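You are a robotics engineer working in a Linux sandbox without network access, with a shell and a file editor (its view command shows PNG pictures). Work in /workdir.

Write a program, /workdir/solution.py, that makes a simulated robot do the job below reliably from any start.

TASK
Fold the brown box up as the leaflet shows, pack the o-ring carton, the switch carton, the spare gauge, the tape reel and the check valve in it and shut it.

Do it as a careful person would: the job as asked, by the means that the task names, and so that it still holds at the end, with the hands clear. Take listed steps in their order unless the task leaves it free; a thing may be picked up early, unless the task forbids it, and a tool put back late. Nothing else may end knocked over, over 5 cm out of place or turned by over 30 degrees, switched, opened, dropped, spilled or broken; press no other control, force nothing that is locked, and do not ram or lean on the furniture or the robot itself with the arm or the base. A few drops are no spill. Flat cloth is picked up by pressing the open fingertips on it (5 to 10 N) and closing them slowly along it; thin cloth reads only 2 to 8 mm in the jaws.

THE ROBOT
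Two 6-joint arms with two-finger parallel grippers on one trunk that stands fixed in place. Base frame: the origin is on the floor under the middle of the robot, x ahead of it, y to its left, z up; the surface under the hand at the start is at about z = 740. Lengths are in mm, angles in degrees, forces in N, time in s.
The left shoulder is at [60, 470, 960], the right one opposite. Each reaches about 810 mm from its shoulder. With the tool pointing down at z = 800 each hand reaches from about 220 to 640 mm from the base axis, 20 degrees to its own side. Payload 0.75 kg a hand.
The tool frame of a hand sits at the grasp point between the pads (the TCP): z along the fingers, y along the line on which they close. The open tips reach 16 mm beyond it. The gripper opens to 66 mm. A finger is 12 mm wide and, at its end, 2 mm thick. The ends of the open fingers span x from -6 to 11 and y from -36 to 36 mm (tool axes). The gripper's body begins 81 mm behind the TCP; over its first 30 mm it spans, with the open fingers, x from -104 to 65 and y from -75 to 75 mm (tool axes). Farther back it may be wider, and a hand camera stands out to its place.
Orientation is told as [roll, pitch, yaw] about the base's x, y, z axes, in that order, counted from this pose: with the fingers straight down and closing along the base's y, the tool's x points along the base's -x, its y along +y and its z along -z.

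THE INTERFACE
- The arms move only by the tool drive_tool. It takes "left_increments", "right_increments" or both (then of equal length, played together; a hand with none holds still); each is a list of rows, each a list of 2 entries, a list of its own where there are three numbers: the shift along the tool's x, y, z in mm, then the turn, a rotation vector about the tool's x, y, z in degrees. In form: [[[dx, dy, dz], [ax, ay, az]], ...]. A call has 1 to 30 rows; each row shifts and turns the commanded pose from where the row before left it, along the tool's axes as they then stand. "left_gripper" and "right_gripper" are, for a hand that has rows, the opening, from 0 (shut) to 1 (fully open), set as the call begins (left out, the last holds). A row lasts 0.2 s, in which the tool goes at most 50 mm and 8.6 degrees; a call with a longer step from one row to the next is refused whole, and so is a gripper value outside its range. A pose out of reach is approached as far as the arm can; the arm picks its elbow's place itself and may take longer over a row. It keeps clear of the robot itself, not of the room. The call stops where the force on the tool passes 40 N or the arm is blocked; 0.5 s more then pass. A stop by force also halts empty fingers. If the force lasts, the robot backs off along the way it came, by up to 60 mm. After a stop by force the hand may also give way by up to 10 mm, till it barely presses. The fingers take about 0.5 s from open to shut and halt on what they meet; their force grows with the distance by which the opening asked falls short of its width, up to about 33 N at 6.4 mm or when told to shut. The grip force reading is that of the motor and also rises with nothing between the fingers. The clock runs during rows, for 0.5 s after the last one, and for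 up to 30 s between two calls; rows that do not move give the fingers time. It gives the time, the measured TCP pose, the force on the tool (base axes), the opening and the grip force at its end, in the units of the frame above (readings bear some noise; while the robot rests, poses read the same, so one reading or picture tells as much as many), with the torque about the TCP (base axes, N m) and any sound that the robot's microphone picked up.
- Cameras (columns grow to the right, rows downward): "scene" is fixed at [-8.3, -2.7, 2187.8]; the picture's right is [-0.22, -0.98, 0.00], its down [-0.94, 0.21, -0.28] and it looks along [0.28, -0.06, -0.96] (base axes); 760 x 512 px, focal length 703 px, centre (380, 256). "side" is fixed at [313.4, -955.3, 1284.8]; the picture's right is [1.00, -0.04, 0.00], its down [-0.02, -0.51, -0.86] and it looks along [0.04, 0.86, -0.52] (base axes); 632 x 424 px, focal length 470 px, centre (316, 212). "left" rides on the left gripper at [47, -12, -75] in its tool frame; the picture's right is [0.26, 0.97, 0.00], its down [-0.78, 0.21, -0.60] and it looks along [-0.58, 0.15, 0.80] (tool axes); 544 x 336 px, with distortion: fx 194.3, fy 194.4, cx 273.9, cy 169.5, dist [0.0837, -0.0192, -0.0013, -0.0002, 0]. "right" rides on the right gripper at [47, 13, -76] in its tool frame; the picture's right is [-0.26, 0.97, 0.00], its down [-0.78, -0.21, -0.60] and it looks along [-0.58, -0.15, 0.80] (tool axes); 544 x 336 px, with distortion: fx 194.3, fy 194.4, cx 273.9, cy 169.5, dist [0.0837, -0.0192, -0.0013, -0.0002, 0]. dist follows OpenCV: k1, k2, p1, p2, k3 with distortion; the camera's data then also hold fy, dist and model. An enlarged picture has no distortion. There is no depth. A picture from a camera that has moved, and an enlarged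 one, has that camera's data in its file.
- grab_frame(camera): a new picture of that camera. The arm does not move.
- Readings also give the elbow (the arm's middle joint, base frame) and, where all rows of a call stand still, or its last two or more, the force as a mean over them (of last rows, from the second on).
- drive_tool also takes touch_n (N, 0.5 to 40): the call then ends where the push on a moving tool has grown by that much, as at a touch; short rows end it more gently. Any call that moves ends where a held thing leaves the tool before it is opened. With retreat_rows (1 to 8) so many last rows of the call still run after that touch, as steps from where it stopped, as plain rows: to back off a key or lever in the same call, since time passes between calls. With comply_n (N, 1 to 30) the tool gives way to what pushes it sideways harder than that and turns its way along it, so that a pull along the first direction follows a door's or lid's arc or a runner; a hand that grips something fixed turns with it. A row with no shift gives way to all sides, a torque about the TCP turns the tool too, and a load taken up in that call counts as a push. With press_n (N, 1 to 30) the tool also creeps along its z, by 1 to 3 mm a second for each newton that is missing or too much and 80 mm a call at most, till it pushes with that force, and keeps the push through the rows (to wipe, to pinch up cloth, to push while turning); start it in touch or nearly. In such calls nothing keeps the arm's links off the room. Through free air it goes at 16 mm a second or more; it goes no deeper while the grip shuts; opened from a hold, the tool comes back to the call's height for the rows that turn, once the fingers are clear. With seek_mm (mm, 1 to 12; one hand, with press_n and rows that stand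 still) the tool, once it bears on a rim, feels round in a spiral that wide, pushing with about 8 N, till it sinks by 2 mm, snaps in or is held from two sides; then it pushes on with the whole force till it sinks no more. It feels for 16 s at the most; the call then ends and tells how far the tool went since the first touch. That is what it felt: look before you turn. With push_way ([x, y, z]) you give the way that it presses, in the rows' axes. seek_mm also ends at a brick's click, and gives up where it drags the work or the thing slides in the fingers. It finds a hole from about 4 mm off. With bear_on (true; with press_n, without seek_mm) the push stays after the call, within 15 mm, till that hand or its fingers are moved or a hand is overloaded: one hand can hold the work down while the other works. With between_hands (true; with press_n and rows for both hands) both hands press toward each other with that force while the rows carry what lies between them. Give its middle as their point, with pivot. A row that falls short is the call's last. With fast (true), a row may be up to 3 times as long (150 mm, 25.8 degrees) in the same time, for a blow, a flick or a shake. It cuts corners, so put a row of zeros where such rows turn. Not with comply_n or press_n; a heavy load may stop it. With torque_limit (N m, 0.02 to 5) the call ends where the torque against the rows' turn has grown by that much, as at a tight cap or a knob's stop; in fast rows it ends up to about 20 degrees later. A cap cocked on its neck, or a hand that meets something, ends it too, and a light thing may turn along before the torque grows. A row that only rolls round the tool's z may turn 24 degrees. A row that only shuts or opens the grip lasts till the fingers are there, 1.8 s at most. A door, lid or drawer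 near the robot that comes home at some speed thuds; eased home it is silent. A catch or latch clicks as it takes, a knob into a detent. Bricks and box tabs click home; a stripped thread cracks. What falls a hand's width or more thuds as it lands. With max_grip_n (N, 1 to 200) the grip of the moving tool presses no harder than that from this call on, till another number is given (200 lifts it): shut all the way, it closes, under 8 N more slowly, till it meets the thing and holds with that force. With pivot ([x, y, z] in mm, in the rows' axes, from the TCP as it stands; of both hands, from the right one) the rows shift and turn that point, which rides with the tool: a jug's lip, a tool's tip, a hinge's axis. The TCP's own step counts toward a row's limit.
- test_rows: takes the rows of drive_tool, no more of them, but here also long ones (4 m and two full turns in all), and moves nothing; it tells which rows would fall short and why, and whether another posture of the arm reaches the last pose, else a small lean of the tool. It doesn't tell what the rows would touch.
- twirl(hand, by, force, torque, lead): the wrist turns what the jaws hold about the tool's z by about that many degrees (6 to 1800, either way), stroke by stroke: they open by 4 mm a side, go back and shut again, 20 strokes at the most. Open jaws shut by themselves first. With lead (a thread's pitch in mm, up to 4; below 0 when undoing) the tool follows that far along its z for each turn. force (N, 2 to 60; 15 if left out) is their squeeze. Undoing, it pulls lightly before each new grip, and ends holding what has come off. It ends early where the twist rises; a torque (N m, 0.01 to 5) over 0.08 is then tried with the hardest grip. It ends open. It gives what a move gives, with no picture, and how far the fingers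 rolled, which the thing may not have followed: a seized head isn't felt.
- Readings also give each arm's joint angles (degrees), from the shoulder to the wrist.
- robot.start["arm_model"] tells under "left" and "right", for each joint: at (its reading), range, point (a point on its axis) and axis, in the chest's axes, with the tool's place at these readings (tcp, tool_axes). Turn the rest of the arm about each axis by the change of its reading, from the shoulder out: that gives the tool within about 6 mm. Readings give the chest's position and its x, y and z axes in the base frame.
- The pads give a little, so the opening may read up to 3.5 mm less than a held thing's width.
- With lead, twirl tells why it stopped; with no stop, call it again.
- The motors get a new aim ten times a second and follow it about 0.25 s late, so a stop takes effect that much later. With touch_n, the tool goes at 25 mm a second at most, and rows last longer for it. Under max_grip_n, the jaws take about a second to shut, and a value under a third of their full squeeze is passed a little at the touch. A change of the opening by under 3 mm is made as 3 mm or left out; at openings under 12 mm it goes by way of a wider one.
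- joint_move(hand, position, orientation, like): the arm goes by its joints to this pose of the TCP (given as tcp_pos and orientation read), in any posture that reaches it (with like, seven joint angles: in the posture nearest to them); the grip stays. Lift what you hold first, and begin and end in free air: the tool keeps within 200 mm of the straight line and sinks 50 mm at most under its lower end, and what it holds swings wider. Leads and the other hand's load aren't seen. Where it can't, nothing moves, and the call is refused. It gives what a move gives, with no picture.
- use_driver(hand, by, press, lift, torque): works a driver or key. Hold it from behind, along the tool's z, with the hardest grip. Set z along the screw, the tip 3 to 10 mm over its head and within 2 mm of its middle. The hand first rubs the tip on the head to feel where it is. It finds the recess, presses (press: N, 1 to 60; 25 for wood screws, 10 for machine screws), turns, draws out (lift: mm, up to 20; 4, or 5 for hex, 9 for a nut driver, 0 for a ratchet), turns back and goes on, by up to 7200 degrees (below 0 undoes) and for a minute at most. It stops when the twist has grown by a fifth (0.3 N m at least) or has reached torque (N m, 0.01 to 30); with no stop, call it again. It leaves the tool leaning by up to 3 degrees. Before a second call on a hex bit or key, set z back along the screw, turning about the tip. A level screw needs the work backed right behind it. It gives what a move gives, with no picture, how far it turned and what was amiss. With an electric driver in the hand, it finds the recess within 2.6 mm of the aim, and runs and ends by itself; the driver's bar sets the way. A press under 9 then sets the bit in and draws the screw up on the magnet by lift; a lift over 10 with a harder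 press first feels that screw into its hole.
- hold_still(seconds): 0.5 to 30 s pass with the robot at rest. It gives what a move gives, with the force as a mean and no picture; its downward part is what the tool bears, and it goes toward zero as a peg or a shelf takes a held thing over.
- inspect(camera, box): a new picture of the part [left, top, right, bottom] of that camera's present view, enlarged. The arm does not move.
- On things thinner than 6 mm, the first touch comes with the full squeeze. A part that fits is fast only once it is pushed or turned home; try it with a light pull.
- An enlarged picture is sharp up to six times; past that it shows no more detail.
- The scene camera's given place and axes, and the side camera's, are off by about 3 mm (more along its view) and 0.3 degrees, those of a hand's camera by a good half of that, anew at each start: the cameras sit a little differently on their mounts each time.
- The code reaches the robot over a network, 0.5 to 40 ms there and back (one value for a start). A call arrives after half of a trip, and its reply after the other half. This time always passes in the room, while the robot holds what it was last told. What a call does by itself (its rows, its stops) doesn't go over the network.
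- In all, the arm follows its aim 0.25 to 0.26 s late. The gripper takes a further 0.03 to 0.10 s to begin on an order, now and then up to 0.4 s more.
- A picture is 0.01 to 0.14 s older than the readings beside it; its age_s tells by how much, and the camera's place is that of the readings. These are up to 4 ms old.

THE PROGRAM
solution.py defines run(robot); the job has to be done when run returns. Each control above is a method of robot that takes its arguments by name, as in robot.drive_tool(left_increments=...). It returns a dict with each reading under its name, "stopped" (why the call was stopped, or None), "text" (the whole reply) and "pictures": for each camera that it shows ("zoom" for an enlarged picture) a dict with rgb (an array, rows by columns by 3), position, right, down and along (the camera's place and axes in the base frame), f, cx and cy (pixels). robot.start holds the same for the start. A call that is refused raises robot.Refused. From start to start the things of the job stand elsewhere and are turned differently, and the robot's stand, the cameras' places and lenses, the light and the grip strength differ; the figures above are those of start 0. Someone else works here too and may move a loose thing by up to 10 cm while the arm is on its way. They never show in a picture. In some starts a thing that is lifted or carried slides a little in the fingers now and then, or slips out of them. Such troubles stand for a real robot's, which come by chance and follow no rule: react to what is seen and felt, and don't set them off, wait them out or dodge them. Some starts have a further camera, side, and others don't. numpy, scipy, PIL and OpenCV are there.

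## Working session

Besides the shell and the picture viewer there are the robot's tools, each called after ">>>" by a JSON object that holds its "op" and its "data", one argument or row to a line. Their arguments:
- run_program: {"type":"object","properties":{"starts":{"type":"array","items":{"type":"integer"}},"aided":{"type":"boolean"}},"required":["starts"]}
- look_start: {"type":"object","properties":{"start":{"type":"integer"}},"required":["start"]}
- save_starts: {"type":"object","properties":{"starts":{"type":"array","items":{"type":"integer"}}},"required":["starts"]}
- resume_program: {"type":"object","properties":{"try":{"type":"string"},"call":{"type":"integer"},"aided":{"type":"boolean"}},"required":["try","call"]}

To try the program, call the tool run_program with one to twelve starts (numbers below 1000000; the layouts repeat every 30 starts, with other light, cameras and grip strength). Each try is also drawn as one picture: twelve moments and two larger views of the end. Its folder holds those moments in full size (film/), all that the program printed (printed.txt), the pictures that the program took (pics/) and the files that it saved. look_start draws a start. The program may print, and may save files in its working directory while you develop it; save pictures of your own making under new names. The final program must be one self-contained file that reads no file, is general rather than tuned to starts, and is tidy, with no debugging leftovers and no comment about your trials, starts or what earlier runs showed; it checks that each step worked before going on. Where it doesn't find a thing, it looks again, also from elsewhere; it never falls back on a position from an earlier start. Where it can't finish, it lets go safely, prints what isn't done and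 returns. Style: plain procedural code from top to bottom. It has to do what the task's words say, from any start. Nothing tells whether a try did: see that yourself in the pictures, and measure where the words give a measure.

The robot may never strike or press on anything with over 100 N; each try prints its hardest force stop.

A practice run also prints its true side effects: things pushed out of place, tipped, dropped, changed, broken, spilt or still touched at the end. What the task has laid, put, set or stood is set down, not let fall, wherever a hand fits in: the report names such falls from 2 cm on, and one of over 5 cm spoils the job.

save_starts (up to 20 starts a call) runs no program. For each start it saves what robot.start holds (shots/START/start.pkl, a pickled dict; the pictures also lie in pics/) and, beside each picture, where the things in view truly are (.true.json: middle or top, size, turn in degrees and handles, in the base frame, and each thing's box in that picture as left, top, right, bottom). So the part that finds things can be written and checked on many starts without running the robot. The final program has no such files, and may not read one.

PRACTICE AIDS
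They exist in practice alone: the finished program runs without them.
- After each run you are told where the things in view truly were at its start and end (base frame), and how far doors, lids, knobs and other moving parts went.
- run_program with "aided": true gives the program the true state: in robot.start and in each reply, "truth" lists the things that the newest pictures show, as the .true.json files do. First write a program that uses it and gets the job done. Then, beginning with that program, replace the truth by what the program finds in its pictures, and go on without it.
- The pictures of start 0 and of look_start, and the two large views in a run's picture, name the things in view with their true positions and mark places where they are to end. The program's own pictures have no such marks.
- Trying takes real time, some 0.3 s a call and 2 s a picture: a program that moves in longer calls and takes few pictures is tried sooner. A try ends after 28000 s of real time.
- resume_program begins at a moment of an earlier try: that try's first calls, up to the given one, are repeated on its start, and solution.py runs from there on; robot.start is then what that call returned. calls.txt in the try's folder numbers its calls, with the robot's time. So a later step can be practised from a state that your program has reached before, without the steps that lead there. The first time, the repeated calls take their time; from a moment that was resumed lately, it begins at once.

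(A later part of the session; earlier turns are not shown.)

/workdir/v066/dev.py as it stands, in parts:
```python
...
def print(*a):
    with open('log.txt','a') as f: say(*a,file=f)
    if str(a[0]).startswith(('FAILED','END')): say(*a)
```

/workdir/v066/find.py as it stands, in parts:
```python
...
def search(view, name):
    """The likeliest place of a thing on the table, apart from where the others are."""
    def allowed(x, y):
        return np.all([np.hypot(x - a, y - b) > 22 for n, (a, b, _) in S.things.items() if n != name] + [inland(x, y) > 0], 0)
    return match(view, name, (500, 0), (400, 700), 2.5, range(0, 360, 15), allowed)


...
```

View /workdir/v/a.png

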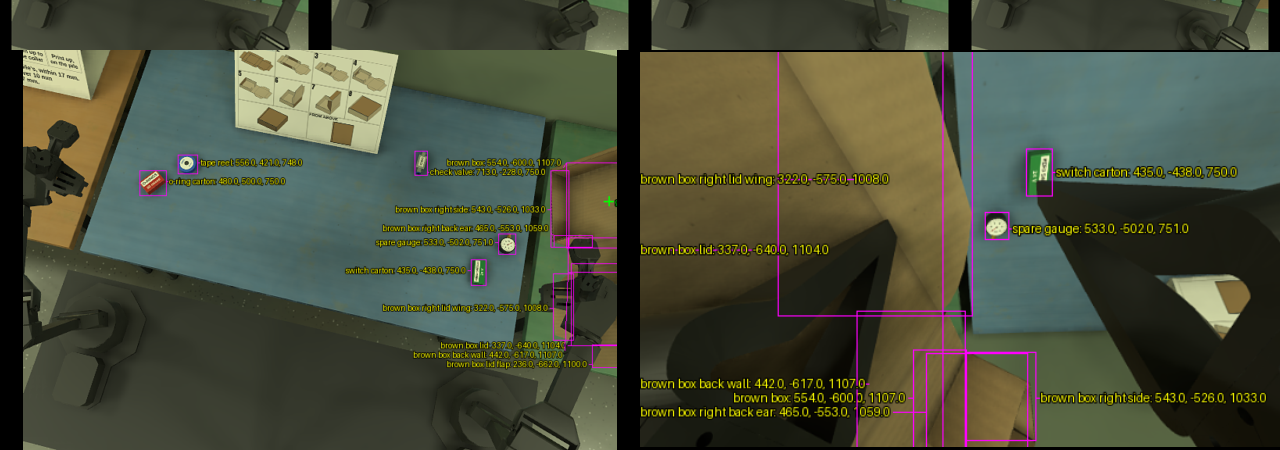

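```bash
cd /workdir; cat > t23.py <<'E'
import glob,re,sys
for run in sys.argv[1:]:
  for f in sorted(glob.glob(f'runs/{run}_*/log.txt')):
    a={'front':0,'rim':0,'inner':0}; out=[]; on=False; n=0
    for l in open(f):
        if l.startswith('roll '): n+=1; on=n==1; out+=['pin %(rim)d/%(inner)d'%a] if on else []
        if '|' in l:
            for k,v in re.findall(r'(front|rim|inner)=(-?\d+)',l.split('|')[1]): a[k]=int(v)
            t=l.split()[0]
            if on and t in('open','3','3.6','4','5','6','low','shut','freed','rim'):
                d=re.search(r'd \[(.*?)\]',l)[1].split(); s=1 if l.split()[1]=='l' else -1
                out.append('%s %d/%d'%(t,a['rim'],a['inner'])+('[%.0f,%.0f]'%(s*float(d[1]),float(d[2])) if t in('3','4') else ''))
                if t=='rim': on=False
    if n: print(f[5:-8].replace('_start',':'),'n%d'%n,' '.join(out))
E
python3 t23.py 066 063; grep -h -A3 "^bend side" runs/066_start{0,2,5}/log.txt | grep "^press" | cut -c1-100
```

```text
066:0 n1 pin -2/16 open 9/37 3 9/37[-1,2] 3.6 25/45 4 45/45[-0,3] 5 80/44 6 96/47 low 96/51 shut 77/92 shut 71/110 freed 80/100 rim 87/92
066:10 n1 pin 0/14 open 9/30 3 12/32[-0,2] 3.6 35/36 4 52/36[-1,3] 5 89/35 6 97/45 low 97/49 shut 89/74 shut 78/90 shut 70/110 freed 81/98 rim 89/91
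066:12 n1 pin -2/15 open 9/37 3 10/37[-3,2] 3.6 24/45 4 40/46[-2,4] 5 78/46 6 96/46 low 96/50 shut 73/107 freed 82/97 rim 86/93
066:14 n1 pin 0/14 open 10/33 3 12/33[-1,2] 3.6 29/38 4 47/38[-1,4] 5 92/34 6 98/44 low 98/51 shut 85/80 shut 67/113 freed 81/98 rim 88/91
066:15 n1 pin 0/18 open 10/38 3 11/38[-3,3] 3.6 28/48 4 43/48[-2,5] 5 82/46 6 96/50 low 96/54 shut 75/106 freed 81/98 rim 90/89
066:16 n1 pin -1/15 open 10/39 3 9/35[-3,3] 3.6 21/46 4 36/51[-2,5] 5 77/50 6 88/57 low 96/57 shut 82/85 shut 70/110 freed 80/99 rim 81/99
066:17 n1 pin -2/11 open 10/34 3 11/34[-3,3] 3.6 29/41 4 44/41[-2,4] 5 84/39 6 97/44 low 97/51 shut 89/74 shut 80/88 shut 71/103 shut 70/110 freed 81/98 rim 92/87
066:2 n1 pin -2/15 open 9/36 3 11/38[-2,3] 3.6 27/46 4 42/47[-2,4] 5 78/46 6 96/47 low 96/52 shut 70/110 freed 81/98 rim 81/98
066:5 n1 pin -1/16 open 10/38 3 10/38[-2,3] 3.6 23/49 4 34/59[-1,4] 5 67/58 6 88/59 low 93/57 shut 70/110 freed 79/100 rim 93/86
066:6 n4 pin -1/17 open 10/39 3 9/36[-5,5] 3.6 15/53 4 17/73[-2,4] 5 14/112 6 14/132 low 11/135 shut 54/124 freed 45/120 rim 33/89
066:7 n1 pin -2/17 open 10/39 3 10/39[-4,4] 3.6 21/50 4 31/58[-2,5] 5 68/57 6 88/57 low 94/57 shut 78/91 shut 70/110 freed 78/100 rim 82/97
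066:8 n1 pin 0/19 open 9/36 3 10/38[-4,4] 3.6 23/49 4 34/58[-2,5] 5 71/56 6 90/57 low 96/57 shut 70/110 freed 81/98 rim 84/95
063:0 n1 pin 10/39 open 8/28 3 12/31[-1,2] 3.6 33/36 4 49/36[-1,5] 5 86/37 6 97/44 low 97/52 shut 72/108 freed 81/98 rim 90/89
063:10 n1 pin 10/37 open 9/28 3 13/31[-1,2] 3.6 36/34 4 55/34[-2,3] 5 92/32 6 98/42 low 98/49 shut 94/67 shut 86/78 shut 70/108 shut 70/110 freed 80/99 rim 88/91
063:12 n1 pin 5/40 open 9/31 3 13/34[-2,1] 3.6 30/38 4 50/38[-2,4] 5 86/36 6 97/44 low 97/49 shut 70/110 freed 81/98 rim 88/91
063:14 n1 pin 12/38 open 10/30 3 12/31[-0,1] 3.6 33/35 4 50/35[-0,4] 5 93/33 6 98/45 low 98/55 shut 72/100 shut 71/109 freed 80/99 rim 81/99
063:15 n1 pin 15/33 open 14/24 3 20/28[-1,2] 3.6 43/30 4 63/30[-1,3] 5 95/29 6 98/46 low 98/49 shut 85/80 shut 70/110 freed 80/99 rim 90/89
063:16 n1 pin 8/41
063:2 n1 pin 10/38 open 9/29 3 13/33[-1,3] 3.6 33/37 4 50/37[-1,4] 5 89/35 6 97/46 low 97/56 shut 71/110 freed 81/98 rim 88/91
063:5 n1 pin 10/39 open 9/31 3 12/33[-0,3] 3.6 31/38 4 48/38[-1,5] 5 88/35 6 97/45 low 97/51 shut 70/110 freed 81/98 rim 85/95
063:6 n1 pin 6/39 open 9/29 3 11/31[-1,3] 3.6 33/36 4 44/36[-1,5] 5 86/34 6 97/51 low 97/51 shut 90/73 shut 81/87 shut 73/100 shut 71/110 freed 80/99 rim 90/89
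063:7 n6 pin 2/17 shut 7/25 shut 1/48
063:8 n1 pin 14/35 open 11/26 3 14/27[-0,2] 3.6 36/32 4 54/32[-1,5] 5 84/39 6 97/47 low 97/55 shut 70/110 freed 81/98 rim 90/89
press -4.2 r d [ 8.   2.1 12. ] rot [ 0.7 -1.7  0.7] F [ 3.3  0.3 12.1] w 66.0 0.1 | FE-=-14 S-=141 
press -4.3 r d [-0.3  0.6 10.7] rot [-0.4 -1.3  1.3] F [ -9.7 -13.2  19.4] w 66.0 0.1 | BE+=-44 S+=1
press -4.3 l d [ 7.8 -1.9 10.5] rot [-1.2 -0.9  0.6] F [ 3.3 -1.2 13.1] w 66.0 0.2 | FE-=-14 S-=142 
press -4.3 r d [-1.4  1.8 11.7] rot [-0.5 -1.4  1.5] F [ -9.5 -11.6  18.5] w 66.0 0.0 | S+=150 FE+=-
press -3.9 r d [10.5  1.3 11.3] rot [ 1.1 -1.4  0.1] F [ 3.  -0.2 13.8] w 65.9 0.0 | FE+=-16 BE+=-16
press -4.3 l d [ 1.3  0.4 10.4] rot [ 0.5 -0.9 -1.1] F [-9.6 13.8 19.2] w 65.9 0.2 | S-=152 BE-=-44 
```

```bash
cd /workdir; wc -l core.py box.py plan.py see.py find.py ops.py pack.py lid.py main.py dev.py; cat core.py plan.py
```

```text
   235 core.py
   237 box.py
    97 plan.py
   262 see.py
   164 find.py
   457 ops.py
   122 pack.py
   173 lid.py
   211 main.py
   120 dev.py
  2078 total
import re
from types import SimpleNamespace

import cv2
import numpy as np
from scipy.optimize import least_squares
from scipy.spatial import ConvexHull, cKDTree
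from scipy.spatial.transform import Rotation

HANDS = ("left", "right")
SHOULDER = {"left": np.array([60.0, 470.0, 960.0]), "right": np.array([60.0, -470.0, 960.0])}
SENSE = {"left": -1.0, "right": 1.0}
DOWN = np.diag([-1.0, 1.0, -1.0])
TIP = np.array([2.5, 0.0, 16.0])
UP = np.array([0.0, 0.0, 1.0])
STIFFNESS = np.array([43.0, 265.0, 227.0, 10.4, 37.0, 10.4])
TABLE = 740.0

S = SimpleNamespace()


class Trouble(Exception):
    """A step that cannot be finished."""


def unit(v):
    v = np.asarray(v, float)
    return v / np.linalg.norm(v)


def turn(axis, degrees):
    return cv2.Rodrigues(np.asarray(axis, float) * np.radians(degrees))[0]


def rot_y(a):
    c, s = np.cos(a), np.sin(a)
    return np.array([[c, 0, s], [0, 1, 0], [-s, 0, c]])


def rot_z(a):
    c, s = np.cos(a), np.sin(a)
    return np.array([[c, -s, 0], [s, c, 0], [0, 0, 1]])


def rotvec(R):
    return Rotation.from_matrix(R).as_rotvec()


def wrap(degrees):
    return (degrees + 180.0) % 360.0 - 180.0


def frame(z, y):
    """Tool axes with the fingers along z, closing as nearly as may be along y."""
    z = unit(z)
    y = np.asarray(y, float)
    y = unit(y - (y @ z) * z)
    return np.column_stack([np.cross(y, z), y, z])


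def lean(azimuth, tilt, roll=0.0):
    """Tool axes with the fingers leaning from straight down toward an azimuth."""
    a, t, r = np.radians([azimuth, tilt, roll])
    return rot_z(a) @ rot_y(-t) @ DOWN @ rot_z(r)


def forward(hand, q):
    """Fingertip pose, and the elbow's and wrist's places, at these joint angles."""
    a = np.radians(q)
    waist = rot_z(SENSE[hand] * a[0])
    fore = waist @ rot_y(a[1] + a[2])
    R = fore @ rot_z(SENSE[hand] * a[3]) @ rot_y(a[4]) @ rot_z(SENSE[hand] * a[5])
    elbow = SHOULDER[hand] + waist @ rot_y(a[1]) @ [59.5, 0.0, 300.0]
    wrist = elbow + 300.0 * fore[:, 2]
    return wrist + 200.0 * R[:, 2] + R @ TIP, R, elbow, wrist


def inverse(hand, p, R):
    """Joint angles for a fingertip pose, elbow up; also the shoulder-to-wrist span."""
    w = p - R @ TIP - 200.0 * R[:, 2] - SHOULDER[hand]
    azimuth, span = np.arctan2(w[1], w[0]), np.linalg.norm(w)
    upper, kink = np.hypot(300.0, 59.5), np.arctan2(59.5, 300.0)
    bend = np.arccos(np.clip((span**2 - upper**2 - 300.0**2) / (600.0 * upper), -1, 1))
    lift = np.arctan2(np.hypot(w[0], w[1]), w[2]) - kink
    lift -= np.arctan2(300.0 * np.sin(bend), upper + 300.0 * np.cos(bend))
    M = (rot_z(azimuth) @ rot_y(lift + bend + kink)).T @ R
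    s = SENSE[hand]
    q = [s * azimuth, lift, bend + kink, s * np.arctan2(M[1, 2], M[0, 2]),
         np.arccos(np.clip(M[2, 2], -1, 1)), s * np.arctan2(M[2, 1], -M[2, 0])]
    return np.degrees(q), span


def sag_and_play(q):
    """How far each joint rests from its aim under gravity, and its friction's dead band."""
    a = np.radians(q)
    fore = np.sin(a[1] + a[2])
    hand = fore * np.cos(a[4]) + np.cos(a[1] + a[2]) * np.sin(a[4]) * np.cos(a[3])
    lift = 0.87 * np.sin(a[1]) + 0.95 * fore + 0.15 * hand - 0.12
    sag = np.array([0, lift, 0.37 * fore + 0.16 * hand + 0.25, 0, 0, 0])
    return sag, np.array([0.24, 0.25 + 0.38 * lift, 0.4, 0.09, 0.06, 0.28])


def give(hand, q, force):
    """The joints' deflection (degrees) at which the fingertip pushes with this force."""
    p = forward(hand, q)[0]
    levers = np.array([forward(hand, q + 0.01 * e)[0] - p for e in np.eye(6)])
    return np.degrees(levers @ force / np.radians(0.01) / 1000.0 / STIFFNESS)


def read_joints(hand):
    R = Rotation.from_euler("xyz", S.reply[hand + "_orientation"], degrees=True).as_matrix() @ DOWN
    return inverse(hand, np.array(S.reply[hand + "_tcp_pos"]) + R @ TIP, R)[0]


def true_pose(hand, q):
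    return forward(hand, q + S.offset[hand])[:2]


def joints_for(hand, p, R):
    return inverse(hand, p, R)[0] - S.offset[hand]


def where(hand):
    """Where the fingertips are now."""
    return true_pose(hand, read_joints(hand))


def take_over(hand):
    """Start steering a hand from where it is, by giving it a command that is known exactly."""
    q = read_joints(hand)
    p, R = forward(hand, q - sag_and_play(q)[0])[:2]
    try:
        S.reply = S.robot.joint_move(hand=hand, position=(p - R @ TIP).tolist(),
                                     orientation=Rotation.from_matrix(R @ DOWN).as_euler("xyz", degrees=True).tolist())
        heard(S.reply)
    except S.robot.Refused as refusal:
        print(f"The {hand} hand goes on from its reading: {refusal}")
    q = read_joints(hand)
    S.arm[hand] = SimpleNamespace(command=(p, R), wish=q, way=np.zeros(6), trim=np.zeros(6),
                                  goal=(*true_pose(hand, q), np.zeros(3)))


def begin(robot):
    S.robot, S.reply, S.arm, S.clicks, S.setbacks, S.chance = robot, robot.start, {}, 0, 0, np.random.default_rng(1)
    S.offset = {hand: np.zeros(6) for hand in HANDS}
    for hand in HANDS:
        take_over(hand)


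def line(start, end, pace):
    """Steps (place, axes, push), one for each row, on the straight way between two steps."""
    spin = rotvec(end[1] @ start[1].T)
    n = int(np.ceil(max(1, np.linalg.norm(end[0] - start[0]) / pace,
                        np.linalg.norm(end[2] - start[2]) / 2.5,
                        np.degrees(np.linalg.norm(spin)) / min(6.0, 0.6 * pace + 1.0))))
    return [(start[0] + (end[0] - start[0]) * k / n, cv2.Rodrigues(spin * k / n)[0] @ start[1],
             start[2] + (end[2] - start[2]) * k / n) for k in range(1, n + 1)]


def route(hand, points, pace=25.0):
    """Steps from the hand's goal through points: (place, axes, push); None keeps what was."""
    steps = [S.arm[hand].goal]
    for point in points:
        point = (point + (None, None))[:3] if isinstance(point, tuple) else (point, None, None)
        end = tuple(old if new is None else np.asarray(new, float) for old, new in zip(steps[-1], point))
        steps += line(steps[-1], end, pace)
    return steps[1:]


def row_for(hand, step):
    """The row that brings the hand to its next step, allowing for sag and friction."""
    arm = S.arm[hand]
    q = joints_for(hand, step[0], step[1])
    wish = q + give(hand, q, step[2]) if step[2].any() else q
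    arm.way = np.clip(arm.way + (wish - arm.wish) / 0.05, -1, 1)
    sag, play = sag_and_play(q)
    p, R = forward(hand, wish - sag + play * arm.way + arm.trim)[:2]
    p0, R0 = arm.command
    arm.command, arm.wish, arm.goal = (p, R), wish, step
    return [(R0.T @ (p - R @ TIP - p0 + R0 @ TIP)).tolist(), np.degrees(rotvec(R0.T @ R)).tolist()]


def drive(paths, grips=None, wait=2, **options):
    """Play steps for one hand or both; grips are openings in mm."""
    count, losses = max(len(path) for path in paths.values()) + wait, 0
    paths = {hand: path or [S.arm[hand].goal] for hand, path in paths.items()}
    while count > 0:
        paths = {hand: path + path[-1:] * (count - len(path)) for hand, path in paths.items()}
        goals = {hand: [S.arm[hand].goal] for hand in HANDS}
        call = {hand + "_increments": [row_for(hand, step) for step in path[:30]] for hand, path in paths.items()}
        call.update({hand + "_gripper": opening / 66.0 for hand, opening in (grips or {}).items()})
        S.reply = S.robot.drive_tool(**call, **options)
        heard(S.reply)
        S.clicks += S.reply["text"].count("click")
        stopped = S.reply["stopped"] or ("a pose is out of reach" if "out of reach" in S.reply["text"] else "")
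        if not stopped:
            paths, count = {hand: path[30:] for hand, path in paths.items()}, count - 30
            continue
        for hand in HANDS:
            take_over(hand)
        losses += 1
        if "left the tool" not in stopped or losses > 4:
            raise Trouble(stopped)
        row = min(int(re.search(r"\d+", stopped).group()), count) - 1
        paths = {**goals, **{hand: path[row:] for hand, path in paths.items()}}
        paths = {hand: line(S.arm[hand].goal, path[0], 25.0) + path[1:] for hand, path in paths.items()}
        count = max(len(path) for path in paths.values()) + 1


def heard(reply):
    pass


def move(hand, *points, pace=25.0, grip=None, wait=2, **options):
    drive({hand: route(hand, points, pace)}, None if grip is None else {hand: grip}, wait, **options)


def swing(hand, pose, pace=5.0):
    """Poses on the way that the joints take to a pose."""
    a, b = joints_for(hand, *S.arm[hand].goal[:2]), joints_for(hand, *pose)
    n = int(np.ceil(max(1, np.max(np.abs(b - a) / np.array([0.6, 0.6, 0.8, 1, 0.8, 1])) / pace)))
    poses = [true_pose(hand, a + (b - a) * k / n) for k in range(1, n)] + [pose]
    return route(hand, poses, 36.0)


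def settle(hand, within=0.8, tries=2):
    """In free air, take up what the hand still lacks of its goal."""
    arm = S.arm[hand]
    for _ in range(tries):
        if np.linalg.norm(where(hand)[0] - arm.goal[0]) < within:
            return
        q = read_joints(hand)
        arm.trim += np.clip(arm.wish - q, -1.5, 1.5)
        arm.wish = q
        drive({hand: [arm.goal]})


def hand_solid(width):
    """The faces of a hand's convex parts, their corners, and points all over them, in tool axes."""
    width = round(width / 11) * 11
    if width not in SOLIDS:
        parts = hand_hulls(np.zeros(3), np.eye(3), width)
        faces = [np.unique(ConvexHull(part).equations.round(3), axis=0) for part in parts]
        grid = np.mgrid[-104:66:14, -75:76:15, -216:1:12].reshape(3, -1).T.astype(float)
        depth = np.min([(grid @ f[:, :3].T + f[:, 3]).max(1) for f in faces], 0)
        SOLIDS[width] = faces, np.vstack(parts), np.vstack(parts + [grid[(depth <= 1) & (depth > -11)]])
    return SOLIDS[width]


SOLIDS = {}


def room(pose, points):
    """How far a hand (place, axes, opening) is from the nearest of some points."""
    local = (points - pose[0]) @ pose[1]
    local = local[(abs(local - [-20, 0, -108]) < [145, 135, 168]).all(1)]
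    if not len(local):
        return 60.0
    return min((local @ f[:, :3].T + f[:, 3]).max(1).min() for f in hand_solid(pose[2])[0])


def hand_points(poses):
    """Points all over a hand as it takes these poses."""
    points = np.vstack([p + hand_solid(width)[2] @ R.T for p, R, width in poses])
    return points[np.unique(np.round(points / 12) @ [1e6, 1e3, 1], return_index=True)[1]]


def panel_grid(name):
    corners = np.array(PANELS[name][3], float)
    grid = np.mgrid[-160:160:12, -200:350:12].reshape(2, -1).T
    rim = [np.linspace(a, b, int(np.linalg.norm(b - a) / 7) + 2) for a, b in zip(corners, np.roll(corners, -1, 0))]
    points = np.vstack(rim + [grid[within(name, grid, -4)]])
    return np.column_stack([points, np.zeros(len(points))])


GRIDS = {name: panel_grid(name) for name in PANELS}


def card_points(box, names=PANELS):
    """Points on those parts of the named panels that stand off the table."""
    poses = placed(box)
    points = np.vstack([GRIDS[name] @ poses[name][0].T + poses[name][1] for name in names])
    return points[points[:, 2] > TABLE + 10]


def family(name):
    """A panel and all that hang on it."""
    return [name] + [n for child in PANELS if PANELS[child][0] == name for n in family(child)]


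def shortfall(value, least, wanted):
    """0 for a margin as wide as wanted, 1 for the least that will do, and steeply more below that."""
    k = max(0.0, (wanted - value) / (wanted - least))
    return k * k if k <= 1 else 10 * k


def strain(hand, poses):
    """How near an arm comes to its limits, to its stand or to the table in a series of poses."""
    solved = [inverse(hand, p, R) for p, R, _ in poses]
    q, span = np.array([s[0] for s in solved]), max(s[1] for s in solved)
    corners = np.vstack([p + (lambda c: c[c[:, 2] < -1])(hand_solid(width)[1]) @ R.T for p, R, width in poses])
    return (shortfall(-span, -594, -555) + shortfall(-q[:, 1].max(), -68, -60)
            + shortfall(q[:, 4].min(), 12, 25) + shortfall(-q[:, 4].max(), -121, -108)
            + shortfall(-abs(q[:, [3, 5]]).max(), -168, -150) + shortfall(-abs(np.diff(q, axis=0)).max(), -70, -25)
            + shortfall(np.maximum(corners[:, 0] - 175, corners[:, 2] - 855).min(), 0, 15)
            + shortfall(corners[:, 2].min() - TABLE, 5, 15))


def ranked(options, poses_of, obstacles, within=1):
    """Options (dislike, hand, ...) with their costs, best first; obstacles are (points, least, wanted)."""
    trials = [(option, poses_of(*option[1:])) for option in options]
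    trials = sorted([(option[0] + strain(option[1], poses) + 0.5 * S.setbacks * S.chance.random(), option, poses)
                     for option, poses in trials], key=lambda trial: trial[0])
    results, best = [], np.inf
    for cost, option, poses in trials:
        if cost > best + within:
            break
        cost += sum(shortfall(min(room(pose, points) for pose in poses), least, wanted) for points, least, wanted in obstacles)
        results.append((cost, option[1:]))
        best = min(best, cost)
    return sorted(results, key=lambda r: r[0])


def afford(cost):
    """Refuse a plan that would take an arm past its limits or into something."""
    if cost > 30:
        raise Trouble("there is no safe way to reach it")


def around(skip=None):
    """The leaflet and the loose things, as an obstacle."""
    return np.vstack([S.leaflet] + [body(name, *place) for name, place in S.things.items() if name != skip]), 2, 15
```

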